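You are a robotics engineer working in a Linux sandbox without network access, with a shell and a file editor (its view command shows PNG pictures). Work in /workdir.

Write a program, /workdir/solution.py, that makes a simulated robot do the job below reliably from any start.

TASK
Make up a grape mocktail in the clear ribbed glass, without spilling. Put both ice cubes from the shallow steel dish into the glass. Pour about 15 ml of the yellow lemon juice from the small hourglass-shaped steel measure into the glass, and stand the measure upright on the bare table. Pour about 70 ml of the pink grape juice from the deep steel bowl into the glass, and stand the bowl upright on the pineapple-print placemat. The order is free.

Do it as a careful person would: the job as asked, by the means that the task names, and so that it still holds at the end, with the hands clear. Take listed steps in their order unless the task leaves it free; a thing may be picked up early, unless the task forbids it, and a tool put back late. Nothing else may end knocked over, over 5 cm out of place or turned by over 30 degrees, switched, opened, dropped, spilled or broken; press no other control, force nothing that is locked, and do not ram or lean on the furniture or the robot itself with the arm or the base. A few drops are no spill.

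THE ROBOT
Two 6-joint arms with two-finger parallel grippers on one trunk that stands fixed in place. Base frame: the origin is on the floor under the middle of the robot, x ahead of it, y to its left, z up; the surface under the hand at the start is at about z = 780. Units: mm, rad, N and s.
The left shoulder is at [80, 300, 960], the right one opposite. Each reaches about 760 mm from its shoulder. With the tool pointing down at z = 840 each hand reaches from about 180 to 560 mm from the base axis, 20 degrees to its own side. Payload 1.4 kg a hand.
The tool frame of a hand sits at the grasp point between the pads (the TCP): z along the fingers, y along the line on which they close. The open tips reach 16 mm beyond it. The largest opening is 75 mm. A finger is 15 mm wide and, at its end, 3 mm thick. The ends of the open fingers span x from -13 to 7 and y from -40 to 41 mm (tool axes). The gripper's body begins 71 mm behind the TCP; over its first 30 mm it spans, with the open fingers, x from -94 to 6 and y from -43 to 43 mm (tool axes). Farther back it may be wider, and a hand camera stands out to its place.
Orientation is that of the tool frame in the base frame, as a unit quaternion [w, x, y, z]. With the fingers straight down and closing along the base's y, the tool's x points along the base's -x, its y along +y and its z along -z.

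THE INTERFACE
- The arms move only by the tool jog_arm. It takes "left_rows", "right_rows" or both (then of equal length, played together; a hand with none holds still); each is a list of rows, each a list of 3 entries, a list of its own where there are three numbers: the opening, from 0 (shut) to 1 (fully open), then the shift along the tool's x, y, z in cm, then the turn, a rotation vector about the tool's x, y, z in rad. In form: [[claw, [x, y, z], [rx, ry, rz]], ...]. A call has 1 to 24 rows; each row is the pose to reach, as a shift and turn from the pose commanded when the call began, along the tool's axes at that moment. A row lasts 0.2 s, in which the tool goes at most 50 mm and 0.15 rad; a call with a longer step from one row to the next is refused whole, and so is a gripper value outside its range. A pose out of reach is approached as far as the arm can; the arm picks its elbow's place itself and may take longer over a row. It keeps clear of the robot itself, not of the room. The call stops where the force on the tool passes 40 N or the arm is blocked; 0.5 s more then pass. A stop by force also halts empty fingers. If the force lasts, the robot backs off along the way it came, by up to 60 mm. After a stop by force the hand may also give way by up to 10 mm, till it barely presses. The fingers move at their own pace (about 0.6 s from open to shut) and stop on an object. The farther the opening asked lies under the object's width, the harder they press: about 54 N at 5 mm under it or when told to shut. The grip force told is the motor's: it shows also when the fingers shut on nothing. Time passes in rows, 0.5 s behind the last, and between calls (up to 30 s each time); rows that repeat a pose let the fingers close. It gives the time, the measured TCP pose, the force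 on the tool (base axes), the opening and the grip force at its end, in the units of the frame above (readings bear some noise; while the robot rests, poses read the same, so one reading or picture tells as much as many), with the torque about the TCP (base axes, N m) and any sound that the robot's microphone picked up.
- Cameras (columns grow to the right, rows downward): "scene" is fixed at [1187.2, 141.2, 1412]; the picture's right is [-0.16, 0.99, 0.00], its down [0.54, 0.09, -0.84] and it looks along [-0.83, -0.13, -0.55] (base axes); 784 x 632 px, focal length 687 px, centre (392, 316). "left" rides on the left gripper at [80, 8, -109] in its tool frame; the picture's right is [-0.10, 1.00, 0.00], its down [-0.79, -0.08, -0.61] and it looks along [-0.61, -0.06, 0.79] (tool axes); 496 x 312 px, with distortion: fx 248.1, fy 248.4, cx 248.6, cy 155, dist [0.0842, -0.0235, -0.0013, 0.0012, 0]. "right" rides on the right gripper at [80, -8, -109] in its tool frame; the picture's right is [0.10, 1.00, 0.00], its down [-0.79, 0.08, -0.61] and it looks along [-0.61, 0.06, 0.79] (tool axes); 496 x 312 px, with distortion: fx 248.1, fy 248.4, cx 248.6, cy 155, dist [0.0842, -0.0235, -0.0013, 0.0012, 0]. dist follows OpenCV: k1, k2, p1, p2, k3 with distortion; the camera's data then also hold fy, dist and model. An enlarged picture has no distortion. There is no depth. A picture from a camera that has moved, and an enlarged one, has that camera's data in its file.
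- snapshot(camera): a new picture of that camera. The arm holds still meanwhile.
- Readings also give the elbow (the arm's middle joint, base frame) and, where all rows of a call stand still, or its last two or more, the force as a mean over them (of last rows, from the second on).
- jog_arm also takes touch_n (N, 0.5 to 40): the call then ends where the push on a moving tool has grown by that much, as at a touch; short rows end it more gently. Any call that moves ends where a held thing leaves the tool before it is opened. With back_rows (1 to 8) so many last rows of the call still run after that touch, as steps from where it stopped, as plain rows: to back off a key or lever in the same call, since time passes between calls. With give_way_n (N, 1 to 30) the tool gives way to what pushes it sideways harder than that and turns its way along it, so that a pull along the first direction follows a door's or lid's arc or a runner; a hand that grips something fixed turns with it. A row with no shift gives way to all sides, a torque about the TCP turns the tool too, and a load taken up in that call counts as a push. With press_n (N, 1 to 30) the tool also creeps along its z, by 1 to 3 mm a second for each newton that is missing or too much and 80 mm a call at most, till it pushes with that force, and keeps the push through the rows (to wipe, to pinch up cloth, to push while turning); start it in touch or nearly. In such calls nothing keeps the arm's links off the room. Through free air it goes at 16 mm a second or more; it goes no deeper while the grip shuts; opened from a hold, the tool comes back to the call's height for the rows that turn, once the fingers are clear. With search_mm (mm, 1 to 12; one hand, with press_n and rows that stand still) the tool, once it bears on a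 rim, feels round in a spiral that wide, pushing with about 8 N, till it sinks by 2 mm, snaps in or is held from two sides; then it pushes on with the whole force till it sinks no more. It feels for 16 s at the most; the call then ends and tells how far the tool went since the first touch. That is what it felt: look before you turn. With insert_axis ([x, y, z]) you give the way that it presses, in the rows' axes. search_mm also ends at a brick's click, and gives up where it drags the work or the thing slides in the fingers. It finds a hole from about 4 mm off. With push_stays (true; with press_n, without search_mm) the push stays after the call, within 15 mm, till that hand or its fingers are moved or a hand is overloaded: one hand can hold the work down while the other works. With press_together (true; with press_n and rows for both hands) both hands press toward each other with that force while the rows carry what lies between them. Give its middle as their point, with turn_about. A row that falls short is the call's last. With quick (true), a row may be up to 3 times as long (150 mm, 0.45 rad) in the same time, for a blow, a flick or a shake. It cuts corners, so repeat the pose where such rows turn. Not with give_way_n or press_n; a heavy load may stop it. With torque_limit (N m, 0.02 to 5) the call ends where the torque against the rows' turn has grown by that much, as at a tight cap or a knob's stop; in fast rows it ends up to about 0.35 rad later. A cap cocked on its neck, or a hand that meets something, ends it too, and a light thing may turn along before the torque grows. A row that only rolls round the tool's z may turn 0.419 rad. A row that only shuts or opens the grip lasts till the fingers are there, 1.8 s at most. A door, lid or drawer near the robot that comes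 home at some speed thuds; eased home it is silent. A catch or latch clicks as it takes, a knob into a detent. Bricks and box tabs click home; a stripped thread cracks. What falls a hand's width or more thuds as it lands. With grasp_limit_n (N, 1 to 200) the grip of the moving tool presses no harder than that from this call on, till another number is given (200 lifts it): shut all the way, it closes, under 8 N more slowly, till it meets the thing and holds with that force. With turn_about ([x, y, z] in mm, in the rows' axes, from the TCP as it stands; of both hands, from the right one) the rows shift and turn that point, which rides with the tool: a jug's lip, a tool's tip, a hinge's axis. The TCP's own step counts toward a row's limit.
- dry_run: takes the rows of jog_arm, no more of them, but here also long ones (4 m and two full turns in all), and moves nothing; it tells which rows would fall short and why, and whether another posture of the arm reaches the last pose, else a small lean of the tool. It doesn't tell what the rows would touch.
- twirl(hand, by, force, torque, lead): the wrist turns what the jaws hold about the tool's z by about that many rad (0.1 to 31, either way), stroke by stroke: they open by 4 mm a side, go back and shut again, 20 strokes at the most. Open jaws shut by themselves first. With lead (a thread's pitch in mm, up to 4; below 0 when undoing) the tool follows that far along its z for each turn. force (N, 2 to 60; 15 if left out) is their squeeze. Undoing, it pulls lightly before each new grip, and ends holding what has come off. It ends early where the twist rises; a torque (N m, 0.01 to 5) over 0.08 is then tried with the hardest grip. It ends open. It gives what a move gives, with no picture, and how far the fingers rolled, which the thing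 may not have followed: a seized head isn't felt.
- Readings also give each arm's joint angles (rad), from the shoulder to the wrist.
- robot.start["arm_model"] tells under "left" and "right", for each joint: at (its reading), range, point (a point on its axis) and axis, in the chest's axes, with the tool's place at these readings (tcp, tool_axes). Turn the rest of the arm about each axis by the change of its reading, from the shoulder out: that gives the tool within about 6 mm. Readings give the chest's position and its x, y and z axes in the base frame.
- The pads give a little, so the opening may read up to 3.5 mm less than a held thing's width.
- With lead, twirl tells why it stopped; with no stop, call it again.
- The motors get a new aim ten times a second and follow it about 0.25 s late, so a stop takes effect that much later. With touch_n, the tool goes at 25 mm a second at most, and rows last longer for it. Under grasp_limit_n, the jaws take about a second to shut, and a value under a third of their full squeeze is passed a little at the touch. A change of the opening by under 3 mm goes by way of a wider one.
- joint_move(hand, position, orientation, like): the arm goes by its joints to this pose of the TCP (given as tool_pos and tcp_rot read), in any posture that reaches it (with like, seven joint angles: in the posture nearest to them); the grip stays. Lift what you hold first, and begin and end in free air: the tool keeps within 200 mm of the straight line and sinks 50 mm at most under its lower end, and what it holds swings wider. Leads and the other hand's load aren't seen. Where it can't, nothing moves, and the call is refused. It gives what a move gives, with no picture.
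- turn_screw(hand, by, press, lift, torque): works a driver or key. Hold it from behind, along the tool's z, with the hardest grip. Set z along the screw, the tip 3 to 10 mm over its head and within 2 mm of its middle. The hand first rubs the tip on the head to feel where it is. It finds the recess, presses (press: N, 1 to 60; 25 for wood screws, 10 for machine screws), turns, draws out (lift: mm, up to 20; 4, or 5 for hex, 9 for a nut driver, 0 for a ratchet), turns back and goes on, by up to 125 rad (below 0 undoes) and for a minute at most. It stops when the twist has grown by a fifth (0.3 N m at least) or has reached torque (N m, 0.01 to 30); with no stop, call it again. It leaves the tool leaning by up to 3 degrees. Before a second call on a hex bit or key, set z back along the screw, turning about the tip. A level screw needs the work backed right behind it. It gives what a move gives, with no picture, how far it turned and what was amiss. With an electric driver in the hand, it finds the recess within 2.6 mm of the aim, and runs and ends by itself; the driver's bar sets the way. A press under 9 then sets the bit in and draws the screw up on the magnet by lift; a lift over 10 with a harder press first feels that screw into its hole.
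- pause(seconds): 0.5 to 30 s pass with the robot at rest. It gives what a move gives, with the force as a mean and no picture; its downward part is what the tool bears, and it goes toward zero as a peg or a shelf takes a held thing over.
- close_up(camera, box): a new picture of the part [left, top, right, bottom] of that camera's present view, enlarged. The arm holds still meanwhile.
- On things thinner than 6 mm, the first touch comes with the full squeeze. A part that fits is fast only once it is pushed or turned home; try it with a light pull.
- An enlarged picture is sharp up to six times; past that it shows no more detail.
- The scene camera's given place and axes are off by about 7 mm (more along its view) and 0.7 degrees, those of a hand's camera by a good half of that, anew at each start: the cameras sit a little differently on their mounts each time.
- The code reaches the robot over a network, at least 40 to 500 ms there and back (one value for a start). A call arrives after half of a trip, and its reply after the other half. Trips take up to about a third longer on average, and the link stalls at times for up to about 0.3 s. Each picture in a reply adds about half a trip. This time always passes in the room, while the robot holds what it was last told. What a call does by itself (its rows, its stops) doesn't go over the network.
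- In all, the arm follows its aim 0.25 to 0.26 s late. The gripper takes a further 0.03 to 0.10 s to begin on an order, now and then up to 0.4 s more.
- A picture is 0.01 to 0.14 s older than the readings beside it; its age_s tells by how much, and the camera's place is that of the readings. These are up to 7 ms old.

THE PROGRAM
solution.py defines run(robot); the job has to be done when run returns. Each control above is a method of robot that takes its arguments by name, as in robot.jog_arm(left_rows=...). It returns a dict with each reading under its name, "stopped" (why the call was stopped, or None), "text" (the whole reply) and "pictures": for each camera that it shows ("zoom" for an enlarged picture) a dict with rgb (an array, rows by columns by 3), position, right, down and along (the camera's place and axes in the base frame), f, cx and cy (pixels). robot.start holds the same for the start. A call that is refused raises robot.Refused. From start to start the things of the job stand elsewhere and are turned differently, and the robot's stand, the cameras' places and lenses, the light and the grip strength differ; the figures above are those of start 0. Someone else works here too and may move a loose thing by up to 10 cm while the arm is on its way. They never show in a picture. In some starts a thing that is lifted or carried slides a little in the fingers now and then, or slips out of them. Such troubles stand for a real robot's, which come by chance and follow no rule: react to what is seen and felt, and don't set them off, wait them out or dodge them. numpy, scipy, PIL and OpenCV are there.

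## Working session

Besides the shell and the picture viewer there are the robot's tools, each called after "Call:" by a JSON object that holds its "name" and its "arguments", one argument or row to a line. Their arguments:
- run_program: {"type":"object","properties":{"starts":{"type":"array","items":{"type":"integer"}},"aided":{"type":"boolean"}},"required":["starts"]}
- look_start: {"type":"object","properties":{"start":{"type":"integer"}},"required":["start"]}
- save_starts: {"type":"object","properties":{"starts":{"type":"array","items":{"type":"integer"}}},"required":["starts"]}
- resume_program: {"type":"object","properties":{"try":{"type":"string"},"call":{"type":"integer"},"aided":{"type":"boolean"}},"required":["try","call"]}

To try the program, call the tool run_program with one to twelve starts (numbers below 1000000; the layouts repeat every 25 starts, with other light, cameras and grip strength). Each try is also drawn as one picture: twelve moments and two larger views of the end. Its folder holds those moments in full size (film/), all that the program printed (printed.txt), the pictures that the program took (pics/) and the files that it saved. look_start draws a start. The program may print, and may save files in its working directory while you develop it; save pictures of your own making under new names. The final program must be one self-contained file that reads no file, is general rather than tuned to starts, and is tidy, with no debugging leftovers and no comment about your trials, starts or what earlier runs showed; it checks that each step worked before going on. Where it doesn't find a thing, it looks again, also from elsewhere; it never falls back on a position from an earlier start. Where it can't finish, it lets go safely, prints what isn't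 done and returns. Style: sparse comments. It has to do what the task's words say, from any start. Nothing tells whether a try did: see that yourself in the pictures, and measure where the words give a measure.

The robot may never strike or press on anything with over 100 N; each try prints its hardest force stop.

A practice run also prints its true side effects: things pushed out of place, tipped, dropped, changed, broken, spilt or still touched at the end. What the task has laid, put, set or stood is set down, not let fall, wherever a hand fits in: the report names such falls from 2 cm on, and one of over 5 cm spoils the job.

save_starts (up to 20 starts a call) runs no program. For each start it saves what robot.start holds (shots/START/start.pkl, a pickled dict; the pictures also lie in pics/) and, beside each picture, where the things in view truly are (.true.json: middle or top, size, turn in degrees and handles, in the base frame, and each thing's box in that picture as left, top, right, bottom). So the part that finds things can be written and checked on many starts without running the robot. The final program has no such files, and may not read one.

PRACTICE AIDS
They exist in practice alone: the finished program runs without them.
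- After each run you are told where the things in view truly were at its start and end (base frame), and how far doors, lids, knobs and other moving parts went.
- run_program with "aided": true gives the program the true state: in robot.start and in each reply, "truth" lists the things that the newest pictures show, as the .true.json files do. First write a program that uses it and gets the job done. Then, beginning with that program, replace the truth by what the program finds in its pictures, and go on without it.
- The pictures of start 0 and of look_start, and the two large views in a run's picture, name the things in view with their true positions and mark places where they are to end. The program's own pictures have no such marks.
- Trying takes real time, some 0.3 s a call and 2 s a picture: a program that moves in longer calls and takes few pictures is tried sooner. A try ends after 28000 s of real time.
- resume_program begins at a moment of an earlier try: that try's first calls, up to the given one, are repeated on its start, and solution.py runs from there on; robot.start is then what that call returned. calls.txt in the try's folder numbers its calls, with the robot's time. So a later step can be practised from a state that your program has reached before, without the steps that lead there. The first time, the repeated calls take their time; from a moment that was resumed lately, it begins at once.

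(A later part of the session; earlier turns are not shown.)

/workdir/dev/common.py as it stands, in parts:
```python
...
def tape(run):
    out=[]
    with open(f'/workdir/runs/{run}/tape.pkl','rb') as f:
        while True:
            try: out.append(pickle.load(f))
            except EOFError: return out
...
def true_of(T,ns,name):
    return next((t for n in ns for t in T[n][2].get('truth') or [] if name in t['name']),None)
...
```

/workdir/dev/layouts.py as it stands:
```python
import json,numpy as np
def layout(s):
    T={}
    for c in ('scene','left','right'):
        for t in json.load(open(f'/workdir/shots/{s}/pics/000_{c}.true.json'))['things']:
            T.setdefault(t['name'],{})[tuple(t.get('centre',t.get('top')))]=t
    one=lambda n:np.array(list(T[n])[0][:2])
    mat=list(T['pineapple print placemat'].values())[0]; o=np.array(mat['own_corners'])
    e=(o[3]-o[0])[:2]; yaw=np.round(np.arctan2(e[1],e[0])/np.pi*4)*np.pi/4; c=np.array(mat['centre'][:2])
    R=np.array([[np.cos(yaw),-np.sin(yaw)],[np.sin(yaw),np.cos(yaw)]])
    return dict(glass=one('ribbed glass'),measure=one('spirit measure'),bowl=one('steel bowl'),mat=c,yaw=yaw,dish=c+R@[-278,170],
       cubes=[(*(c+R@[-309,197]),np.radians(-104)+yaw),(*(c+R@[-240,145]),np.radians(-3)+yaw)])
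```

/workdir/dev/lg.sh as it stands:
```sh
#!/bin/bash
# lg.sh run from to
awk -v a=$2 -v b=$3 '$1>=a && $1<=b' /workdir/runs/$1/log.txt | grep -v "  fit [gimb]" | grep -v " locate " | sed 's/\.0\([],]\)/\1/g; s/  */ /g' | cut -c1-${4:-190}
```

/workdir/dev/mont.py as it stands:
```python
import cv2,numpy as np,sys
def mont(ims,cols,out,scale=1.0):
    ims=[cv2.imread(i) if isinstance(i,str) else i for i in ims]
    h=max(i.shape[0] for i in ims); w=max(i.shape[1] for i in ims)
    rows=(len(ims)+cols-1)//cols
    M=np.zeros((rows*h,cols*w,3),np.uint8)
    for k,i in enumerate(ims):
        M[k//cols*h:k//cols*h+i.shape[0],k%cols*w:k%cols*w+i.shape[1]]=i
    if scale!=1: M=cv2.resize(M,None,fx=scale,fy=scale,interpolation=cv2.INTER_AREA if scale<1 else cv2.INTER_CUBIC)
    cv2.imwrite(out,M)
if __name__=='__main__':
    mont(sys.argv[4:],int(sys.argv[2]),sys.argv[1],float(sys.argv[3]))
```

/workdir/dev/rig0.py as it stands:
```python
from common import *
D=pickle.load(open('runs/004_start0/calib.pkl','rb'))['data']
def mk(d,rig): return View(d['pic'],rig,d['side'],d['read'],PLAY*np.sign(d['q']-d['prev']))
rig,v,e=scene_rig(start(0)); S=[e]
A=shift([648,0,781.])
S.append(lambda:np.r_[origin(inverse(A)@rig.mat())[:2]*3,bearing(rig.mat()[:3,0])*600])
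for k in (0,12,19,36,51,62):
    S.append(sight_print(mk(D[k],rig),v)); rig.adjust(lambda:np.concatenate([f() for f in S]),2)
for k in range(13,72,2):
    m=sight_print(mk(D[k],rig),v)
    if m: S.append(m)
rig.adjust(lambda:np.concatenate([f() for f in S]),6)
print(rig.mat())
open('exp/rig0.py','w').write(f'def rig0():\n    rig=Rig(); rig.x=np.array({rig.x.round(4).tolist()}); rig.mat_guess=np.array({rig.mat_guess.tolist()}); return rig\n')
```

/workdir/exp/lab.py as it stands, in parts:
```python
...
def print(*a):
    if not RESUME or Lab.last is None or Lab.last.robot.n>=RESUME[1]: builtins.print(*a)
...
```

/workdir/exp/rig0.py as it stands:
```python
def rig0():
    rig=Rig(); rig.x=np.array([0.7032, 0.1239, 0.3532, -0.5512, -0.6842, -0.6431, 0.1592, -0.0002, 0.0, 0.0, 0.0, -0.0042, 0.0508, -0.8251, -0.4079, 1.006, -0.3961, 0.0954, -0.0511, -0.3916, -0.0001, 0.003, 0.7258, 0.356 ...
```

Call:
{"name": "run_program", "arguments": {
  "starts": [42,43,44,45,46,47,48,49,50,51,52,53],
  "aided": true
}}

```text
start 42: the program ran to its end; ended at 425 s after 284 calls; force stops 0; side effects: none; picture: runs/027_start42/film.png
truly, at the start (base frame, mm): ice cube middle [339.0, 97.0, 792.0], turned -104.0 degrees; ribbed glass middle [404.0, -105.0, 838.0], turned 12.0 degrees; ice cube middle [408.0, 45.0, 792.0], turned -3.0 degrees; spirit measure middle [307.0, -169.0, 824.0], turned -159.0 degrees; dark wooden table top [670.0, -100.0, 780.0], turned -90.0 degrees; steel bowl middle [719.0, -81.0, 812.0], turned 89.0 degrees; pineapple print placemat middle [648.0, -100.0, 781.0], its own corners [[468.0, 160.0, 781.0], [468.0, -360.0, 781.0], [828.0, -360.0, 781.0], [828.0, 160.0, 781.0]], 100% lying open; black grape middle [510.0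, 291.0, 791.0], turned 67.0 degrees; black grape middle [515.0, 264.0, 790.0], turned -174.0 degrees; black grape middle [528.0, 307.0, 790.0], turned 144.0 degrees; black grape middle [524.0, 240.0, 791.0], turned -83.0 degrees; black grape middle [550.0, 322.0, 790.0], turned 12.0 degrees; black grape middle [555.0, 295.0, 790.0], turned -19.0 degrees; black grape middle [557.0, 269.0, 791.0], turned 119.0 degrees; grape dish middle [560.0, 275.0, 798.0], turned -90.0 degrees; black grape middle [556.0, 236.0, 791.0], turned 39.0 degrees
truly, at the end (base frame, mm): ribbed glass middle [404.0, -105.0, 838.0], turned 12.0 degrees; spirit measure middle [308.0, -167.0, 824.0], turned -158.0 degrees; steel bowl middle [719.0, -78.0, 812.0], turned 87.0 degrees; pineapple print placemat middle [648.0, -100.0, 781.0], its own corners [[468.0, 160.0, 781.0], [468.0, -360.0, 781.0], [828.0, -360.0, 781.0], [828.0, 160.0, 781.0]], 100% lying open; kitchen scale tare button middle [494.0, 465.0, 799.0], slid to -0.0 (shut 0.0, open 2.0); lemon half middle [525.0, -645.0, 813.0], turned -90.0 degrees; sugar spoon middle [558.0, 388.0, 784.0], turned 2.0 degrees; kitchen scale middle [580.0, 520.0, 789.0], turned -90.0 degrees; black grape middle [510.0, 291.0, 791.0], turned 67.0 degrees; black grape middle [528.0, 307.0, 790.0], turned 144.0 degrees; black grape middle [550.0, 322.0, 790.0], turned 12.0 degrees; black grape middle [515.0, 264.0, 790.0], turned -174.0 degrees; black grape middle [555.0, 295.0, 790.0], turned -19.0 degrees; black grape middle [582.0, 317.0, 791.0], turned -5.0 degrees; lemon half middle [560.0, -715.0, 811.0], turned 10.0 degrees; lemon half middle [615.0, -650.0, 814.0], turned -40.0 degrees
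truly, parts that move: kitchen scale tare button slides from 0 (shut) to 2 (open) mm: -0 at the start, -0 to -0 on the way, -0 at the end; blender speed dial turns from 0 (shut) to 120 (open) degrees: 0 at the start, 0 to 0 on the way, 0 at the end
fault 42 ('touch',)
regained [-0.1  0.   0.   0.   0.   0. ]
82 !! take_cube the right arm was stopped in row 3 (right hand): the force on the tool changed by as much as was asked; the co

start 43: the program ran to its end; ended at 437 s after 299 calls; force stops 0; side effects: none; picture: runs/027_start43/film.png
truly, at the start (base frame, mm): ice cube middle [439.0, 197.0, 792.0], turned -104.0 degrees; ribbed glass middle [473.0, 36.0, 838.0], turned 8.0 degrees; ice cube middle [508.0, 145.0, 792.0], turned -3.0 degrees; spirit measure middle [373.0, -180.0, 824.0], turned -89.0 degrees; dark wooden table top [770.0, 0.0, 780.0], turned -90.0 degrees; steel bowl middle [753.0, -28.0, 812.0], turned 20.0 degrees; pineapple print placemat middle [748.0, 0.0, 781.0], its own corners [[568.0, 260.0, 781.0], [568.0, -260.0, 781.0], [928.0, -260.0, 781.0], [928.0, 260.0, 781.0]], 100% lying open; ice dish middle [470.0, 170.0, 798.0], turned -90.0 degrees; black grape middle [615.0, 364.0, 790.0], turned -174.0 degrees; black grape middle [624.0, 340.0, 791.0], turned -83.0 degrees; black grape middle [610.0, 391.0, 791.0], turned 67.0 degrees; black grape middle [628.0, 407.0, 790.0], turned 144.0 degrees; black grape middle [656.0, 336.0, 791.0], turned 39.0 degrees; black grape middle [657.0, 369.0, 791.0], turned 119.0 degrees; grape dish middle [660.0, 375.0, 798.0], turned -90.0 degrees; black grape middle [655.0, 395.0, 790.0], turned -19.0 degrees
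truly, at the end (base frame, mm): ribbed glass middle [473.0, 36.0, 838.0], turned 8.0 degrees; spirit measure middle [402.0, -177.0, 824.0], turned -98.0 degrees; dark wooden table top [770.0, 0.0, 780.0], turned -90.0 degrees; steel bowl middle [739.0, -27.0, 812.0], turned 24.0 degrees; pineapple print placemat middle [748.0, 0.0, 781.0], its own corners [[568.0, 260.0, 781.0], [568.0, -260.0, 781.0], [928.0, -260.0, 781.0], [928.0, 260.0, 781.0]], 100% lying open; kitchen scale tare button middle [594.0, 565.0, 799.0], slid to -0.0 (shut 0.0, open 2.0); lemon half middle [625.0, -545.0, 813.0], turned -90.0 degrees; black grape middle [610.0, 391.0, 791.0], turned 67.0 degrees; black grape middle [628.0, 407.0, 790.0], turned 144.0 degrees; black grape middle [615.0, 364.0, 790.0], turned -174.0 degrees; sugar spoon middle [658.0, 488.0, 784.0], turned 2.0 degrees; black grape middle [650.0, 422.0, 790.0], turned 12.0 degrees; black grape middle [624.0, 340.0, 791.0], turned -83.0 degrees; lemon half middle [660.0, -615.0, 811.0], turned 10.0 degrees; black grape middle [655.0, 395.0, 790.0], turned -19.0 degrees; mint sprig middle [614.0, -706.0, 799.0], turned -105.0 degrees
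truly, parts that move: kitchen scale tare button slides from 0 (shut) to 2 (open) mm: -0 at the start, -0 to -0 on the way, -0 at the end
fault 43 ('drop_cube', '', 1)
94 !! search the ice dish is not to be seen standing anywhere
regained [0.1 0.  0.  0.  0.  0. ]
127 !! come_above the left arm was cut short

start 44: the program ran to its end; ended at 399 s after 261 calls; force stops 0; side effects: none; picture: runs/027_start44/film.png
truly, at the start (base frame, mm): ice cube middle [389.0, 47.0, 792.0], turned -104.0 degrees; ribbed glass middle [355.0, -119.0, 838.0], turned 154.0 degrees; ice cube middle [458.0, -5.0, 792.0], turned -3.0 degrees; spirit measure middle [424.0, -267.0, 824.0], turned -65.0 degrees; dark wooden table top [720.0, -150.0, 780.0], turned -90.0 degrees; steel bowl middle [745.0, -102.0, 812.0], turned 16.0 degrees; pineapple print placemat middle [698.0, -150.0, 781.0], its own corners [[518.0, 110.0, 781.0], [518.0, -410.0, 781.0], [878.0, -410.0, 781.0], [878.0, 110.0, 781.0]], 100% lying open; black grape middle [560.0, 241.0, 791.0], turned 67.0 degrees; black grape middle [578.0, 257.0, 790.0], turned 144.0 degrees; black grape middle [565.0, 214.0, 790.0], turned -174.0 degrees; sugar spoon middle [608.0, 338.0, 784.0], turned 2.0 degrees; black grape middle [600.0, 272.0, 790.0], turned 12.0 degrees; black grape middle [574.0, 190.0, 791.0], turned -83.0 degrees; black grape middle [605.0, 245.0, 790.0], turned -19.0 degrees; grape dish middle [610.0, 225.0, 798.0], turned -90.0 degrees; black grape middle [607.0, 219.0, 791.0], turned 119.0 degrees
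truly, at the end (base frame, mm): ice cube middle [355.0, -126.0, 817.0], turned -85.0 degrees; ribbed glass middle [355.0, -119.0, 838.0], turned 154.0 degrees; ice cube middle [356.0, -110.0, 835.0], turned -8.0 degrees; spirit measure middle [422.0, -266.0, 824.0], turned -62.0 degrees; dark wooden table top [720.0, -150.0, 780.0], turned -90.0 degrees; steel bowl middle [732.0, -100.0, 812.0], turned 12.0 degrees; pineapple print placemat middle [698.0, -150.0, 781.0], its own corners [[518.0, 110.0, 781.0], [518.0, -410.0, 781.0], [878.0, -410.0, 781.0], [878.0, 110.0, 781.0]], 100% lying open; kitchen scale middle [630.0, 470.0, 789.0], turned -90.0 degrees; lemon half middle [575.0, -695.0, 813.0], turned -90.0 degrees; sugar spoon middle [608.0, 338.0, 784.0], turned 2.0 degrees; black grape middle [560.0, 241.0, 791.0], turned 67.0 degrees; black grape middle [578.0, 257.0, 790.0], turned 144.0 degrees; black grape middle [600.0, 272.0, 790.0], turned 12.0 degrees; black grape middle [565.0, 214.0, 790.0], turned -174.0 degrees; black grape middle [605.0, 245.0, 790.0], turned -19.0 degrees; black grape middle [632.0, 267.0, 791.0], turned -5.0 degrees
truly, parts that move: kitchen scale tare button slides from 0 (shut) to 2 (open) mm: -0 at the start, -0 to -0 on the way, -0 at the end; blender speed dial turns from 0 (shut) to 120 (open) degrees: 0 at the start, 0 to 0 on the way, 0 at the end; left table drawer slides from 0 (shut) to 320 (open) mm: 0 at the start, 0 to 0 on the way, 0 at the end
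fault 44 ('pour', 'measure', 1)
regained [ 0.   0.   0.   0.   0.  -0.1]
152 !! come_above the right arm was cut short

start 45: the program crashed; ended at 411 s after 256 calls; force stops 0; side effects: juice bowl is still touched; picture: runs/027_start45/film.png
truly, at the start (base frame, mm): ice cube middle [389.0, 147.0, 792.0], turned -104.0 degrees; ribbed glass middle [360.0, -141.0, 838.0], turned 117.0 degrees; ice cube middle [458.0, 95.0, 792.0], turned -3.0 degrees; spirit measure middle [453.0, -385.0, 824.0], turned 44.0 degrees; dark wooden table top [720.0, -50.0, 780.0], turned -90.0 degrees; steel bowl middle [710.0, -87.0, 812.0], turned -30.0 degrees; pineapple print placemat middle [698.0, -50.0, 781.0], its own corners [[518.0, 210.0, 781.0], [518.0, -310.0, 781.0], [878.0, -310.0, 781.0], [878.0, 210.0, 781.0]], 100% lying open; black grape middle [560.0, 341.0, 791.0], turned 67.0 degrees; black grape middle [565.0, 314.0, 790.0], turned -174.0 degrees; black grape middle [574.0, 290.0, 791.0], turned -83.0 degrees; ice dish middle [420.0, 120.0, 798.0], turned -90.0 degrees; black grape middle [578.0, 357.0, 790.0], turned 144.0 degrees; black grape middle [606.0, 286.0, 791.0], turned 39.0 degrees; black grape middle [607.0, 319.0, 791.0], turned 119.0 degrees; black grape middle [605.0, 345.0, 790.0], turned -19.0 degrees; grape dish middle [610.0, 325.0, 798.0], turned -90.0 degrees
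truly, at the end (base frame, mm): ribbed glass middle [360.0, -141.0, 838.0], turned 117.0 degrees; spirit measure middle [440.0, -387.0, 824.0], turned 46.0 degrees; dark wooden table top [720.0, -50.0, 780.0], turned -90.0 degrees; steel bowl middle [316.0, -59.0, 922.0], turned -57.0 degrees; pineapple print placemat middle [698.0, -50.0, 781.0], its own corners [[518.0, 210.0, 781.0], [518.0, -310.0, 781.0], [878.0, -310.0, 781.0], [878.0, 210.0, 781.0]], 100% lying open; ice dish middle [420.0, 120.0, 798.0], turned -90.0 degrees
truly, parts that move: kitchen scale tare button slides from 0 (shut) to 2 (open) mm: -0 at the start, -0 to -0 on the way, -0 at the end
fault 45 ('pour', 'bowl', 1)
73 !! take_cube an ice cube has been moved
regained [ 0.   0.1  0.  -0.2  0.   0. ]
222 !! come_above the right arm was cut short
233 !! regard the bowl is not to be seen in the hand
244 !! regard the bowl is not to be seen in the hand
255 !! regard the bowl is not to be seen in the hand
Traceback (most recent call last):
  File "solution.py", line 1861, in run
    _run(Tape(robot,*RESUME))
    ~~~~^^^^^^^^^^^^^^^^^^^^^
  File "solution.py", line 1781, in run
    _run0(robot)
    ~~~~~^^^^^^^
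  File "solution.py", line 1729, in run
    troubles = {task: job.attempt(*steps[task]) for task in [*steps, *steps]}
                      ~~~~~~~~~~~^^^^^^^^^^^^^^
  File "solution.py", line 1696, in attempt
    return step(*arguments)
  File "solution.py", line 1711, in clear_hands
    self.let_go()
    ~~~~~~~~~~~^^
  File "solution.py", line 1704, in let_go
    self.stand(self.held, even_unseen=True)
    ~~~~~~~~~~^^^^^^^^^^^^^^^^^^^^^^^^^^^^^
  File "solution.py", line 1747, in g
    if before: before(*a,**k)
               ~~~~~~^^^^^^^^
TypeError: _before.<locals>.f() got an unexpected keyword argument 'even_unseen'

start 46: the program ran to its end; ended at 421 s after 273 calls; force stops 0; side effects: none; picture: runs/027_start46/film.png
truly, at the start (base frame, mm): ice cube middle [389.0, 47.0, 792.0], turned -104.0 degrees; ribbed glass middle [336.0, -155.0, 838.0], turned 84.0 degrees; ice cube middle [458.0, -5.0, 792.0], turned -3.0 degrees; spirit measure middle [442.0, -242.0, 824.0], turned 33.0 degrees; dark wooden table top [720.0, -150.0, 780.0], turned -90.0 degrees; steel bowl middle [674.0, -209.0, 812.0], turned -52.0 degrees; pineapple print placemat middle [698.0, -150.0, 781.0], its own corners [[518.0, 110.0, 781.0], [518.0, -410.0, 781.0], [878.0, -410.0, 781.0], [878.0, 110.0, 781.0]], 100% lying open; black grape middle [560.0, 241.0, 791.0], turned 67.0 degrees; black grape middle [578.0, 257.0, 790.0], turned 144.0 degrees; black grape middle [565.0, 214.0, 790.0], turned -174.0 degrees; sugar spoon middle [608.0, 338.0, 784.0], turned 2.0 degrees; black grape middle [600.0, 272.0, 790.0], turned 12.0 degrees; black grape middle [605.0, 245.0, 790.0], turned -19.0 degrees; grape dish middle [610.0, 225.0, 798.0],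 turned -90.0 degrees; black grape middle [607.0, 219.0, 791.0], turned 119.0 degrees; black grape middle [632.0, 267.0, 791.0], turned -5.0 degrees
truly, at the end (base frame, mm): ribbed glass middle [336.0, -155.0, 838.0], turned 84.0 degrees; ice cube middle [344.0, -157.0, 837.0], turned -5.0 degrees; spirit measure middle [444.0, -241.0, 824.0], turned 43.0 degrees; dark wooden table top [720.0, -150.0, 780.0], turned -90.0 degrees; steel bowl middle [674.0, -208.0, 812.0], turned -56.0 degrees; pineapple print placemat middle [698.0, -150.0, 781.0], its own corners [[518.0, 110.0, 781.0], [518.0, -410.0, 781.0], [878.0, -410.0, 781.0], [878.0, 110.0, 781.0]], 100% lying open; lemon half middle [575.0, -695.0, 813.0], turned -90.0 degrees; lemon half middle [610.0, -765.0, 811.0], turned 10.0 degrees; lemon half middle [665.0, -700.0, 814.0], turned -40.0 degrees
fault 46 ('stand', 'bowl', 2)
regained [-0.1 -0.1  0.  -0.6 -0.1  0. ]
254 !! come_above the right arm was cut short

start 47: the program ran to its end; ended at 395 s after 250 calls; force stops 0; side effects: none; picture: runs/027_start47/film.png
truly, at the start (base frame, mm): ice cube middle [389.0, 347.0, 792.0], turned -104.0 degrees; ribbed glass middle [381.0, 140.0, 838.0], turned 156.0 degrees; ice cube middle [458.0, 295.0, 792.0], turned -3.0 degrees; spirit measure middle [347.0, -129.0, 824.0], turned -126.0 degrees; dark wooden table top [720.0, 150.0, 780.0], turned -90.0 degrees; steel bowl middle [782.0, 163.0, 812.0], turned -154.0 degrees; pineapple print placemat middle [698.0, 150.0, 781.0], its own corners [[518.0, 410.0, 781.0], [518.0, -110.0, 781.0], [878.0, -110.0, 781.0], [878.0, 410.0, 781.0]], 100% lying open; ice dish middle [420.0, 320.0, 798.0], turned -90.0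 degrees; lemon half middle [575.0, -395.0, 813.0], turned -90.0 degrees; black grape middle [565.0, 514.0, 790.0], turned -174.0 degrees; lemon half middle [665.0, -400.0, 814.0], turned -40.0 degrees; black grape middle [606.0, 486.0, 791.0], turned 39.0 degrees; black grape middle [560.0, 541.0, 791.0], turned 67.0 degrees; wooden board middle [630.0, -480.0, 788.0], turned -90.0 degrees; mint sprig middle [564.0, -556.0, 799.0], turned -105.0 degrees; black grape middle [607.0, 519.0, 791.0], turned 119.0 degrees
truly, at the end (base frame, mm): ribbed glass middle [381.0, 140.0, 838.0], turned 156.0 degrees; ice cube middle [375.0, 134.0, 835.0], turned -41.0 degrees; spirit measure middle [349.0, -115.0, 824.0], turned -121.0 degrees; dark wooden table top [720.0, 150.0, 780.0], turned -90.0 degrees; steel bowl middle [765.0, 163.0, 812.0], turned -163.0 degrees; pineapple print placemat middle [698.0, 150.0, 781.0], its own corners [[518.0, 410.0, 781.0], [518.0, -110.0, 781.0], [878.0, -110.0, 781.0], [878.0, 410.0, 781.0]], 100% lying open; ice dish middle [421.0, 319.0, 798.0], turned -90.0 degrees; black grape middle [560.0, 541.0, 791.0], turned 67.0 degrees; black grape middle [565.0, 514.0, 790.0], turned -174.0 degrees; black grape middle [578.0, 557.0, 790.0], turned 144.0 degrees; black grape middle [606.0, 486.0, 791.0], turned 39.0 degrees; black grape middle [607.0, 519.0, 791.0], turned 119.0 degrees; grape dish middle [610.0, 525.0, 798.0], turned -90.0 degrees; black grape middle [605.0, 545.0, 790.0], turned -19.0 degrees; black grape middle [600.0, 572.0, 790.0], turned 12.0 degrees; black grape middle [630.0, 531.0, 791.0], turned -44.0 degrees
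truly, parts that move: blender speed dial turns from 0 (shut) to 120 (open) degrees: 0 at the start, 0 to 0 on the way, 0 at the end; blender paddle turns from 0 (shut) to 180 (open) degrees: -0 at the start, -0 to -0 on the way, -0 at the end
fault 47 ('calibrate', '', 9)
regained [ 0.   0.1  0.2 -0.1  0.   0. ]
17 !! calibrate the left arm was cut short

start 48: the program ran to its end; ended at 441 s after 299 calls; force stops 0; side effects: spilled 5 ml or g; something was spilt; picture: runs/027_start48/film.png
truly, at the start (base frame, mm): ice cube middle [439.0, 297.0, 792.0], turned -104.0 degrees; ribbed glass middle [414.0, 59.0, 838.0], turned 170.0 degrees; ice cube middle [508.0, 245.0, 792.0], turned -3.0 degrees; spirit measure middle [490.0, -173.0, 824.0], turned 54.0 degrees; dark wooden table top [770.0, 100.0, 780.0], turned -90.0 degrees; steel bowl middle [647.0, 47.0, 812.0], turned 46.0 degrees; pineapple print placemat middle [748.0, 100.0, 781.0], its own corners [[568.0, 360.0, 781.0], [568.0, -160.0, 781.0], [928.0, -160.0, 781.0], [928.0, 360.0, 781.0]], 100% lying open; lemon half middle [625.0, -445.0, 813.0], turned -90.0 degrees; left table drawer middle [507.0, 410.0, 679.0], slid to 0.0 (shut 0.0, open 320.0); lemon half middle [660.0, -515.0, 811.0], turned 10.0 degrees; lemon half middle [715.0, -450.0, 814.0], turned -40.0 degrees; ice dish middle [470.0, 270.0, 798.0], turned -90.0 degrees; wooden board middle [680.0, -530.0, 788.0], turned -90.0 degrees; mint sprig middle [614.0, -606.0, 799.0], turned -105.0 degrees; grape dish middle [660.0, 475.0, 798.0], turned -90.0 degrees; mint sprig middle [680.0, -611.0, 799.0], turned -80.0 degrees
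truly, at the end (base frame, mm): ice cube middle [418.0, 54.0, 818.0], turned -138.0 degrees; ribbed glass middle [414.0, 59.0, 838.0], turned 170.0 degrees; ice cube middle [406.0, 61.0, 834.0], turned -19.0 degrees; spirit measure middle [508.0, -188.0, 824.0], turned 52.0 degrees; dark wooden table top [770.0, 100.0, 780.0], turned -90.0 degrees; steel bowl middle [649.0, 48.0, 812.0], turned 43.0 degrees; pineapple print placemat middle [748.0, 100.0, 781.0], its own corners [[568.0, 360.0, 781.0], [568.0, -160.0, 781.0], [928.0, -160.0, 781.0], [928.0, 360.0, 781.0]], 100% lying open; ice dish middle [470.0, 270.0, 798.0], turned -90.0 degrees; lemon half middle [625.0, -445.0, 813.0], turned -90.0 degrees; mint sprig middle [614.0, -606.0, 799.0], turned -105.0 degrees; lemon half middle [660.0, -515.0, 811.0], turned 10.0 degrees; wooden board middle [680.0, -530.0, 788.0], turned -90.0 degrees; mint sprig middle [680.0, -611.0, 799.0], turned -80.0 degrees; lemon half middle [715.0, -450.0, 814.0], turned -40.0 degrees
truly, parts that move: left table drawer slides from 0 (shut) to 320 (open) mm: 0 at the start, 0 to 0 on the way, 0 at the end; blender speed dial turns from 0 (shut) to 120 (open) degrees: 0 at the start, 0 to 0 on the way, 0 at the end
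fault 48 ('take', 'bowl', 3)
regained [ 0.   0.1 -0.1  0.   0.   0. ]
200 !! come_above the left arm was cut short
regained [-0.1 -0.1 -0.5 -2.  -0.3  0.4]
227 !! come_above the left arm was stopped in row 9 (left hand): the held thing left the tool; the commanded pose is now the mea

start 49: the program crashed; ended at 474 s after 278 calls; force stops 0; side effects: juice bowl is still touched; picture: runs/027_start49/film.png
truly, at the start (base frame, mm): ice cube middle [389.0, 147.0, 792.0], turned -104.0 degrees; ribbed glass middle [388.0, -106.0, 838.0], turned -98.0 degrees; ice cube middle [458.0, 95.0, 792.0], turned -3.0 degrees; spirit measure middle [397.0, -240.0, 824.0], turned -28.0 degrees; dark wooden table top [720.0, -50.0, 780.0], turned -90.0 degrees; steel bowl middle [692.0, 84.0, 812.0], turned 11.0 degrees; pineapple print placemat middle [698.0, -50.0, 781.0], its own corners [[518.0, 210.0, 781.0], [518.0, -310.0, 781.0], [878.0, -310.0, 781.0], [878.0, 210.0, 781.0]], 100% lying open; black grape middle [560.0, 341.0, 791.0], turned 67.0 degrees; black grape middle [565.0, 314.0, 790.0], turned -174.0 degrees; black grape middle [574.0, 290.0, 791.0], turned -83.0 degrees; ice dish middle [420.0, 120.0, 798.0], turned -90.0 degrees; black grape middle [578.0, 357.0, 790.0], turned 144.0 degrees; black grape middle [606.0, 286.0, 791.0], turned 39.0 degrees; black grape middle [607.0, 319.0, 791.0], turned 119.0 degrees; black grape middle [605.0, 345.0, 790.0], turned -19.0 degrees; grape dish middle [610.0, 325.0, 798.0], turned -90.0 degrees
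truly, at the end (base frame, mm): ribbed glass middle [388.0, -106.0, 838.0], turned -98.0 degrees; spirit measure middle [354.0, -242.0, 824.0], turned -159.0 degrees; dark wooden table top [720.0, -50.0, 780.0], turned -90.0 degrees; steel bowl middle [474.0, -80.0, 911.0], turned -46.0 degrees; pineapple print placemat middle [698.0, -50.0, 781.0], its own corners [[518.0, 210.0, 781.0], [518.0, -310.0, 781.0], [878.0, -310.0, 781.0], [878.0, 210.0, 781.0]], 100% lying open; ice dish middle [420.0, 120.0, 798.0], turned -90.0 degrees; black grape middle [574.0, 290.0, 791.0], turned -83.0 degrees; black grape middle [606.0, 286.0, 791.0], turned 39.0 degrees; black grape middle [565.0, 314.0, 790.0], turned -174.0 degrees; black grape middle [636.0, 303.0, 790.0], turned -62.0 degrees; black grape middle [607.0, 319.0, 791.0], turned 119.0 degrees; grape dish middle [610.0, 325.0, 798.0], turned -90.0 degrees; black grape middle [560.0, 341.0, 791.0], turned 67.0 degrees; black grape middle [657.0, 319.0, 790.0], turned 50.0 degrees; black grape middle [630.0, 331.0, 791.0], turned -44.0 degrees; black grape middle [605.0, 345.0, 790.0], turned -19.0 degrees
truly, parts that move: right table drawer slides from 0 (shut) to 320 (open) mm: 0 at the start, 0 to 0 on the way, 0 at the end; kitchen scale tare button slides from 0 (shut) to 2 (open) mm: -0 at the start, -0 to -0 on the way, -0 at the end; blender speed dial turns from 0 (shut) to 120 (open) degrees: 0 at the start, 0 to 0 on the way, 0 at the end
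fault 49 ('stand', 'measure', 2)
regained [0.1 0.  0.  0.  0.  0. ]
188 !! come_above the right arm was cut short
235 !! regard the bowl is not to be seen in the hand
249 !! regard the bowl is not to be seen in the hand
263 !! regard the bowl is not to be seen in the hand
277 !! regard the bowl is not to be seen in the hand
Traceback (most recent call last):
  File "solution.py", line 1861, in run
    _run(Tape(robot,*RESUME))
    ~~~~^^^^^^^^^^^^^^^^^^^^^
  File "solution.py", line 1781, in run
    _run0(robot)
    ~~~~~^^^^^^^
  File "solution.py", line 1729, in run
    troubles = {task: job.attempt(*steps[task]) for task in [*steps, *steps]}
                      ~~~~~~~~~~~^^^^^^^^^^^^^^
  File "solution.py", line 1696, in attempt
    return step(*arguments)
  File "solution.py", line 1711, in clear_hands
    self.let_go()
    ~~~~~~~~~~~^^
  File "solution.py", line 1704, in let_go
    self.stand(self.held, even_unseen=True)
    ~~~~~~~~~~^^^^^^^^^^^^^^^^^^^^^^^^^^^^^
  File "solution.py", line 1747, in g
    if before: before(*a,**k)
               ~~~~~~^^^^^^^^
TypeError: _before.<locals>.f() got an unexpected keyword argument 'even_unseen'

start 50: the program ran to its end; ended at 456 s after 265 calls; force stops 0; side effects: none; picture: runs/027_start50/film.png
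truly, at the start (base frame, mm): ice cube middle [339.0, 197.0, 792.0], turned -104.0 degrees; ribbed glass middle [426.0, -60.0, 838.0], turned -100.0 degrees; ice cube middle [408.0, 145.0, 792.0], turned -3.0 degrees; spirit measure middle [368.0, -212.0, 824.0], turned -96.0 degrees; dark wooden table top [670.0, 0.0, 780.0], turned -90.0 degrees; steel bowl middle [728.0, -50.0, 812.0], turned 82.0 degrees; pineapple print placemat middle [648.0, 0.0, 781.0], its own corners [[468.0, 260.0, 781.0], [468.0, -260.0, 781.0], [828.0, -260.0, 781.0], [828.0, 260.0, 781.0]], 100% lying open; black grape middle [524.0, 340.0, 791.0], turned -83.0 degrees; ice dish middle [370.0, 170.0, 798.0], turned -90.0 degrees; black grape middle [515.0, 364.0, 790.0], turned -174.0 degrees; black grape middle [510.0, 391.0, 791.0], turned 67.0 degrees; black grape middle [556.0, 336.0, 791.0], turned 39.0 degrees; black grape middle [528.0, 407.0, 790.0], turned 144.0 degrees; black grape middle [557.0, 369.0, 791.0], turned 119.0 degrees; grape dish middle [560.0, 375.0, 798.0], turned -90.0 degrees; black grape middle [555.0, 395.0, 790.0], turned -19.0 degrees
truly, at the end (base frame, mm): ice cube middle [432.0, -61.0, 817.0], turned 174.0 degrees; ribbed glass middle [426.0, -60.0, 838.0], turned -100.0 degrees; ice cube middle [417.0, -59.0, 835.0], turned 85.0 degrees; spirit measure middle [367.0, -212.0, 824.0], turned -103.0 degrees; dark wooden table top [670.0, 0.0, 780.0], turned -90.0 degrees; steel bowl middle [728.0, -49.0, 812.0], turned 79.0 degrees; pineapple print placemat middle [648.0, 0.0, 781.0], its own corners [[468.0, 260.0, 781.0], [468.0, -260.0, 781.0], [828.0, -260.0, 781.0], [828.0, 260.0, 781.0]], 100% lying open; kitchen scale tare button middle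 [494.0, 565.0, 799.0], slid to -0.0 (shut 0.0, open 2.0); lemon half middle [525.0, -545.0, 813.0], turned -90.0 degrees; black grape middle [510.0, 391.0, 791.0], turned 67.0 degrees; black grape middle [528.0, 407.0, 790.0], turned 144.0 degrees; sugar spoon middle [558.0, 488.0, 784.0], turned 2.0 degrees; black grape middle [515.0, 364.0, 790.0], turned -174.0 degrees; black grape middle [550.0, 422.0, 790.0], turned 12.0 degrees; black grape middle [555.0, 395.0, 790.0], turned -19.0 degrees; black grape middle [524.0, 340.0, 791.0], turned -83.0 degrees
truly, parts that move: kitchen scale tare button slides from 0 (shut) to 2 (open) mm: -0 at the start, -0 to -0 on the way, -0 at the end
fault 50 ('slip',)
regained [ 0.   0.   0.  -0.1 -0.1  0. ]
81 !! line the left arm was cut short

start 51: the program ran to its end; ended at 428 s after 259 calls; force stops 0; side effects: none; picture: runs/027_start51/film.png
truly, at the start (base frame, mm): ice cube middle [389.0, 147.0, 792.0], turned -104.0 degrees; ribbed glass middle [425.0, -120.0, 838.0], turned -104.0 degrees; ice cube middle [458.0, 95.0, 792.0], turned -3.0 degrees; spirit measure middle [407.0, -205.0, 824.0], turned 161.0 degrees; dark wooden table top [720.0, -50.0, 780.0], turned -90.0 degrees; steel bowl middle [780.0, -54.0, 812.0], turned -134.0 degrees; pineapple print placemat middle [698.0, -50.0, 781.0], its own corners [[518.0, 210.0, 781.0], [518.0, -310.0, 781.0], [878.0, -310.0, 781.0], [878.0, 210.0, 781.0]], 100% lying open; black grape middle [560.0, 341.0, 791.0], turned 67.0 degrees; black grape middle [565.0, 314.0, 790.0], turned -174.0 degrees; black grape middle [574.0, 290.0, 791.0], turned -83.0 degrees; ice dish middle [420.0, 120.0, 798.0], turned -90.0 degrees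; black grape middle [578.0, 357.0, 790.0], turned 144.0 degrees; black grape middle [606.0, 286.0, 791.0], turned 39.0 degrees; black grape middle [607.0, 319.0, 791.0], turned 119.0 degrees; black grape middle [605.0, 345.0, 790.0], turned -19.0 degrees; grape dish middle [610.0, 325.0, 798.0], turned -90.0 degrees
truly, at the end (base frame, mm): ribbed glass middle [425.0, -120.0, 838.0], turned -104.0 degrees; spirit measure middle [409.0, -205.0, 824.0], turned 152.0 degrees; dark wooden table top [720.0, -50.0, 780.0], turned -90.0 degrees; steel bowl middle [766.0, -56.0, 812.0], turned -140.0 degrees; pineapple print placemat middle [698.0, -50.0, 781.0], its own corners [[518.0, 210.0, 781.0], [518.0, -310.0, 781.0], [878.0, -310.0, 781.0], [878.0, 210.0, 781.0]], 100% lying open; lemon half middle [575.0, -595.0, 813.0], turned -90.0 degrees; grape dish middle [610.0, 325.0, 798.0], turned -90.0 degrees; lemon half middle [610.0, -665.0, 811.0], turned 10.0 degrees; lemon half middle [665.0, -600.0, 814.0], turned -40.0 degrees; mint sprig middle [564.0, -756.0, 799.0], turned -105.0 degrees; wooden board middle [630.0, -680.0, 788.0], turned -90.0 degrees; ice dish middle [420.0, 120.0, 798.0], turned -90.0 degrees
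truly, parts that move: kitchen scale tare button slides from 0 (shut) to 2 (open) mm: -0 at the start, -0 to -0 on the way, -0 at the end; blender speed dial turns from 0 (shut) to 120 (open) degrees: 0 at the start, 0 to 0 on the way, 0 at the end; blender paddle turns from 0 (shut) to 180 (open) degrees: -0 at the start, -0 to -0 on the way, -0 at the end
fault 51 ('take_cube', '', 2)
regained [ 0.1  0.1 -0.4  0.5  0.1  0. ]
70 !! take_cube the right arm was cut short

start 52: the program ran to its end; ended at 503 s after 269 calls; force stops 0; side effects: none; picture: runs/027_start52/film.png
truly, at the start (base frame, mm): ice cube middle [389.0, 147.0, 792.0], turned -104.0 degrees; ribbed glass middle [395.0, -97.0, 838.0], turned 144.0 degrees; ice cube middle [458.0, 95.0, 792.0], turned -3.0 degrees; spirit measure middle [375.0, -303.0, 824.0], turned 62.0 degrees; dark wooden table top [720.0, -50.0, 780.0], turned -90.0 degrees; steel bowl middle [736.0, -25.0, 812.0], turned -121.0 degrees; pineapple print placemat middle [698.0, -50.0, 781.0], its own corners [[518.0, 210.0, 781.0], [518.0, -310.0, 781.0], [878.0, -310.0, 781.0], [878.0, 210.0, 781.0]], 100% lying open; black grape middle [560.0, 341.0, 791.0], turned 67.0 degrees; black grape middle [565.0, 314.0, 790.0], turned -174.0 degrees; black grape middle [574.0, 290.0, 791.0], turned -83.0 degrees; ice dish middle [420.0, 120.0, 798.0], turned -90.0 degrees; black grape middle [578.0, 357.0, 790.0], turned 144.0 degrees; black grape middle [606.0, 286.0, 791.0], turned 39.0 degrees; black grape middle [607.0, 319.0, 791.0], turned 119.0 degrees; black grape middle [605.0, 345.0, 790.0], turned -19.0 degrees; grape dish middle [610.0, 325.0, 798.0], turned -90.0 degrees
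truly, at the end (base frame, mm): ribbed glass middle [395.0, -97.0, 838.0], turned 144.0 degrees; ice cube middle [394.0, -104.0, 836.0], turned -55.0 degrees; spirit measure middle [373.0, -301.0, 824.0], turned 63.0 degrees; dark wooden table top [720.0, -50.0, 780.0], turned -90.0 degrees; steel bowl middle [723.0, -26.0, 812.0], turned -137.0 degrees; pineapple print placemat middle [698.0, -50.0, 781.0], its own corners [[518.0, 210.0, 781.0], [518.0, -310.0, 781.0], [878.0, -310.0, 781.0], [878.0, 210.0, 781.0]], 100% lying open; kitchen scale tare button middle [544.0, 515.0, 799.0], slid to -0.0 (shut 0.0, open 2.0); lemon half middle [575.0, -595.0, 813.0], turned -90.0 degrees; black grape middle [560.0, 341.0, 791.0], turned 67.0 degrees; sugar spoon middle [608.0, 438.0, 784.0], turned 2.0 degrees; black grape middle [578.0, 357.0, 790.0], turned 144.0 degrees; black grape middle [565.0, 314.0, 790.0], turned -174.0 degrees; black grape middle [600.0, 372.0, 790.0], turned 12.0 degrees; black grape middle [605.0, 345.0, 790.0], turned -19.0 degrees; kitchen scale middle [630.0, 570.0, 789.0], turned -90.0 degrees; black grape middle [574.0, 290.0, 791.0], turned -83.0 degrees
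truly, parts that move: kitchen scale tare button slides from 0 (shut) to 2 (open) mm: -0 at the start, -0 to -0 on the way, -0 at the end
fault 52 (None,)
110 !! take_cube an ice cube has been moved

start 53: the program ran to its end; ended at 435 s after 295 calls; force stops 0; side effects: none; picture: runs/027_start53/film.png
truly, at the start (base frame, mm): ice cube middle [339.0, 97.0, 792.0], turned -104.0 degrees; ribbed glass middle [398.0, -130.0, 838.0], turned -140.0 degrees; ice cube middle [408.0, 45.0, 792.0], turned -3.0 degrees; spirit measure middle [305.0, -247.0, 824.0], turned -161.0 degrees; dark wooden table top [670.0, -100.0, 780.0], turned -90.0 degrees; steel bowl middle [741.0, -158.0, 812.0], turned 151.0 degrees; pineapple print placemat middle [648.0, -100.0, 781.0], its own corners [[468.0, 160.0, 781.0], [468.0, -360.0, 781.0], [828.0, -360.0, 781.0], [828.0, 160.0, 781.0]], 100% lying open; black grape middle [510.0, 291.0, 791.0], turned 67.0 degrees; black grape middle [515.0, 264.0, 790.0], turned -174.0 degrees; black grape middle [528.0, 307.0, 790.0], turned 144.0 degrees; black grape middle [524.0, 240.0, 791.0], turned -83.0 degrees; black grape middle [550.0, 322.0, 790.0], turned 12.0 degrees; black grape middle [555.0, 295.0, 790.0], turned -19.0 degrees; black grape middle [557.0, 269.0, 791.0], turned 119.0 degrees; grape dish middle [560.0, 275.0, 798.0], turned -90.0 degrees; black grape middle [556.0, 236.0, 791.0], turned 39.0 degrees
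truly, at the end (base frame, mm): ribbed glass middle [398.0, -130.0, 838.0], turned -140.0 degrees; spirit measure middle [306.0, -248.0, 824.0], turned -173.0 degrees; dark wooden table top [670.0, -100.0, 780.0], turned -90.0 degrees; steel bowl middle [726.0, -159.0, 812.0], turned 152.0 degrees; pineapple print placemat middle [648.0, -100.0, 781.0], its own corners [[468.0, 160.0, 781.0], [468.0, -360.0, 781.0], [828.0, -360.0, 781.0], [828.0, 160.0, 781.0]], 100% lying open; sugar spoon middle [558.0, 388.0, 784.0], turned 2.0 degrees; lemon half middle [525.0, -645.0, 813.0], turned -90.0 degrees; black grape middle [510.0, 291.0, 791.0], turned 67.0 degrees; black grape middle [528.0, 307.0, 790.0], turned 144.0 degrees; black grape middle [550.0, 322.0, 790.0], turned 12.0 degrees; black grape middle [515.0, 264.0, 790.0], turned -174.0 degrees; black grape middle [555.0, 295.0, 790.0], turned -19.0 degrees; black grape middle [582.0, 317.0, 791.0], turned -5.0 degrees; grape dish middle [560.0, 275.0, 798.0], turned -90.0 degrees; black grape middle [524.0, 240.0, 791.0], turned -83.0 degrees; black grape middle [557.0, 269.0, 791.0], turned 119.0 degrees
truly, parts that move: kitchen scale tare button slides from 0 (shut) to 2 (open) mm: -0 at the start, -0 to -0 on the way, -0 at the end
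fault 53 (None,)
79 !! take_cube an ice cube has been moved
```

```bash
cd /workdir && export OMP_NUM_THREADS=1; dev/lg.sh 027_start48 205 262 210; cd dev; python - <<'E'
from common import *
T=tape('027_start48')
for n in range(217,240):
    nm,kw,r=T[n]; t=true_of(T,[n],'steel bowl')
    print(n,nm,[(k,len(v)) if k.endswith('rows') else v for k,v in kw.items() if k in('left_rows','right_rows','camera')],r.get('clock'),r.get('left_tool_pos'),r.get('left_opening'),r.get('left_grasp_force'),r.get('left_wrist_force'),t and (t['centre'],t['tilt']),r.get('sound') or '')
print(T[226][2]['text'][:420]); print([k for k in T[226][2] if not k.startswith(('left','right','chest'))])
E
```

```text
 208 328 elsewhere right True
 212 331 above 0 16 left [-0.6 0.7 1.1 0.6 -0. 0.9]
 224 343 grip 0 -> 6.5 miss [-0.5 0.4 -0.8]
 225 345 == pour bowl
 227 348 regained [-30. 46.5 51.2 36.6 -0.9 51.8] [-29.9 46.6 51.7 38.6 -0.6 51.4]
 227 348 !! come_above Trouble the left arm was stopped in row 9 (left hand): the held thing left the tool; the commanded pose is now the measured one ['come_above', 'rise', 'follow', 'send']
 228 349 grip 0 -> 0.0 miss [ 7.4 -3.8 8.5]
 229 350 grip 10 -> 10.0 miss [ 8.7 -3.7 9.5]
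 229 350 == add_juice bowl
 232 350 search bowl
 235 350 == take bowl
 236 356 plan left grip [ 55.8 0. -20.3] axis [-4.6 4.2 -7.8]
 240 366 elsewhere right True
 244 368 above 0 16 left [-0.6 0.7 1.2 0.6 -0.1 0.7]
 255 379 grip 0 -> 6.5 miss [-2.7 0.2 -2.3]
 256 381 == pour bowl
 260 387 above 0 16 left [-1.1 0.5 1.4 0.8 -0.5 0.2]
 262 387 fit_held [('scene', 261), ('left', 262)] 3.5 True
 262 387 HELD [385.2 -39.2 955.3] tilt 2.9 true [([390, -38, 956], 3)] change [3.9 5.4 4.6] [-1.5 2.6 -0.4] opening 6.5
217 jog_arm [('left_rows', 1)] 336.0 [570.8, 25.4, 864.2] 30.0 0.0 [0.6, -1.0, 2.1] ([647.0, 47.0, 812.0], 0) 
218 jog_arm [('left_rows', 7)] 338.0 [594.3, 33.2, 823.2] 30.0 0.0 [-3.2, 0.9, 0.3] ([647.0, 47.0, 812.0], 0) 
219 jog_arm [('left_rows', 1)] 338.9 [594.6, 29.2, 825.6] 30.0 0.0 [5.1, -2.4, -1.5] ([647.0, 47.0, 812.0], 0) 
220 jog_arm [('left_rows', 1)] 339.7 [589.5, 33.4, 818.8] 30.0 0.1 [-2.1, 2.2, -0.9] ([647.0, 47.0, 812.0], 0) 
221 jog_arm [('left_rows', 1)] 340.6 [595.8, 29.0, 827.7] 30.0 0.0 [4.2, -2.8, -2.9] ([647.0, 47.0, 812.0], 0) 
222 jog_arm [('left_rows', 1)] 341.4 [593.6, 32.2, 823.3] 30.0 0.1 [-1.6, 0.4, 0.3] ([647.0, 47.0, 812.0], 0) 
223 close_up ['scene'] None None None None None ([647.0, 47.0, 812.0], 0) 
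224 jog_arm [('left_rows', 2)] 342.9 [593.1, 33.0, 823.3] 6.5 53.1 [0.2, -1.0, 0.4] ([645.0, 44.0, 814.0], 3) 
225 jog_arm [('left_rows', 5)] 344.6 [596.9, 31.9, 850.9] 6.5 52.8 [2.2, -1.7, -3.9] ([648.0, 42.0, 841.0], 3) 
226 jog_arm [('left_rows', 9)] 347.1 [604.1, 29.1, 971.4] 0.0 41.0 [4.1, -2.7, 0.7] ([619.0, 34.0, 812.0], 0) 
227 joint_move [] 348.0 [611.3, 25.1, 981.7] 0.0 40.5 [6.5, -3.6, -0.5] ([618.0, 34.0, 812.0], 0) 
228 jog_arm [('left_rows', 2)] 349.0 [611.7, 25.2, 981.9] 0.0 41.3 [2.2, -1.5, -0.9] ([618.0, 34.0, 812.0], 0) 
229 jog_arm [('left_rows', 2)] 350.3 [612.7, 25.1, 982.9] 10.0 0.0 [3.8, -1.0, -0.7] ([618.0, 34.0, 812.0], 0) 
230 close_up ['scene'] None None None None None ([618.0, 34.0, 812.0], 0) 
231 close_up ['scene'] None None None None None ([618.0, 34.0, 812.0], 0) 
232 close_up ['left'] None None None None None ([618.0, 34.0, 812.0], 0) 
233 close_up ['scene'] None None None None None ([618.0, 34.0, 812.0], 0) 
234 close_up ['scene'] None None None None None ([618.0, 34.0, 812.0], 0) 
235 close_up ['left'] None None None None None ([618.0, 34.0, 812.0], 0) 
236 jog_arm [('left_rows', 18)] 356.3 [334.9, 487.8, 1016.5] 10.0 0.0 [4.0, 2.0, 2.4] ([618.0, 34.0, 812.0], 0) 
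237 jog_arm [('left_rows', 18)] 362.9 [539.3, 2.0, 944.0] 30.0 0.2 [-8.3, 7.3, -2.3] ([618.0, 34.0, 812.0], 0) 
238 close_up ['scene'] None None None None None ([618.0, 34.0, 812.0], 0) 
239 close_up ['scene'] None None None None None ([618.0, 34.0, 812.0], 0) 
clock: 347.1
left_tool_pos: [604.1, 29.1, 971.4]
left_tcp_rot: [0.36, 0.604, 0.707, 0.074]
left_wrist_force: [4.1, -2.7, 0.7]
left_torque: [0.01, 0.05, 0.04]
left_opening: 0.0
left_grasp_force: 41.0
left_joint angles: [0.522, 0.813, 0.0, 0.902, 0.674, 1.581, -0.897]
left_elbow: [244.0, 194.1, 1141.1]
right_tool_pos: [334.2, -488.5, 1017.0]
right_tcp_rot: [0.21, 0.287, 0.932, -0.066]
right_wrist_force: [-0.2, 0.4, 0.4
['stopped', 'text', 'clock', 'stopped in row 9 (left hand)', 'truth', 'pictures']
```

```bash
cd /workdir && export OMP_NUM_THREADS=1; dev/lg.sh 027_start45 196 236 200;  dev/lg.sh 027_start49 200 238 200; grep -h calibrated runs/027_*/log.txt | awk '{printf $5"/"$6" "}'
```

```text
 199 317 grip 64 -> 63.8 miss [ 1. -0.8 2.7]
 202 321 == add_juice bowl
 204 321 == take bowl
 205 326 plan right grip [ 55.8 0. -20.3] axis [-4.6 -4.2 -7.8]
 211 333 above 0 16 right [ 0.4 0.8 0.9 0.7 -0.2 -1.3]
 219 342 grip 0 -> 5.8 miss [ 1.8 -0.7 0.9]
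 220 344 == pour bowl
 221 345 FAULT cut
 222 346 regained [ 19.6 50.5 54.8 36.2 -14. -73.6] [ 19.6 50.4 54.8 36.4 -14. -73.6]
 222 346 !! come_above Trouble the right arm was cut short ['come_above', 'rise', 'follow', 'send']
 223 347 grip 0 -> 3.9 miss [-0.4 0.1 -1.7]
 224 349 == add_juice bowl
 224 349 == pour bowl
 227 354 above 0 16 right [ 1.2 0. 2. 0.7 0.5 -0.1]
 229 354 fit_held [('scene', 228), ('right', 229)] 19.8 False
 230 361 elsewhere left True
 231 361 fit_held [('scene', 228), ('right', 229), ('left', 231)] 20.6 False
 232 367 elsewhere left True
 233 367 fit_held [('scene', 228), ('right', 229), ('left', 231), ('left', 233)] 17.6 False
 233 367 !! regard Trouble the bowl is not to be seen in the hand ['regard', 'in_hand']
 234 369 grip 0 -> 3.9 miss [-0.4 -0.3 0.3]
 234 369 == add_juice bowl
 234 369 == pour bowl
 200 328 grip 64 -> 64.1 miss [-0.5 -0.6 -2.8]
 203 333 == add_juice bowl
 205 333 == take bowl
 207 341 plan left grip [ 55.8 0. -20.3] axis [-4.6 -4.2 -7.8]
 211 346 above 0 16 left [-0.3 0.7 1.1 0.6 -0.2 -1.2]
 221 358 grip 0 -> 6.4 miss [ 1.1 -0.2 1.1]
 222 360 == pour bowl
 226 371 elsewhere right True
 229 376 above 0 16 left [-0.5 0.7 1.1 0.7 0.4 -0.5]
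 231 376 fit_held [('scene', 230), ('left', 231)] 9.6 False
 232 380 elsewhere right True
 233 380 fit_held [('scene', 230), ('left', 231), ('right', 233)] 5.3 False
 234 386 elsewhere right True
 235 386 fit_held [('scene', 230), ('left', 231), ('right', 233), ('right', 235)] 11.4 False
 235 386 !! regard Trouble the bowl is not to be seen in the hand ['regard', 'in_hand']
 236 389 grip 0 -> 4.1 miss [ 0.1 1.2 -1.7]
 236 389 == add_juice bowl
 236 389 == pour bowl
13/14 18/14 30/14 14/14 17/14 20/14 8/14 8/15 21/14 23/14 23/14 47/14 
```

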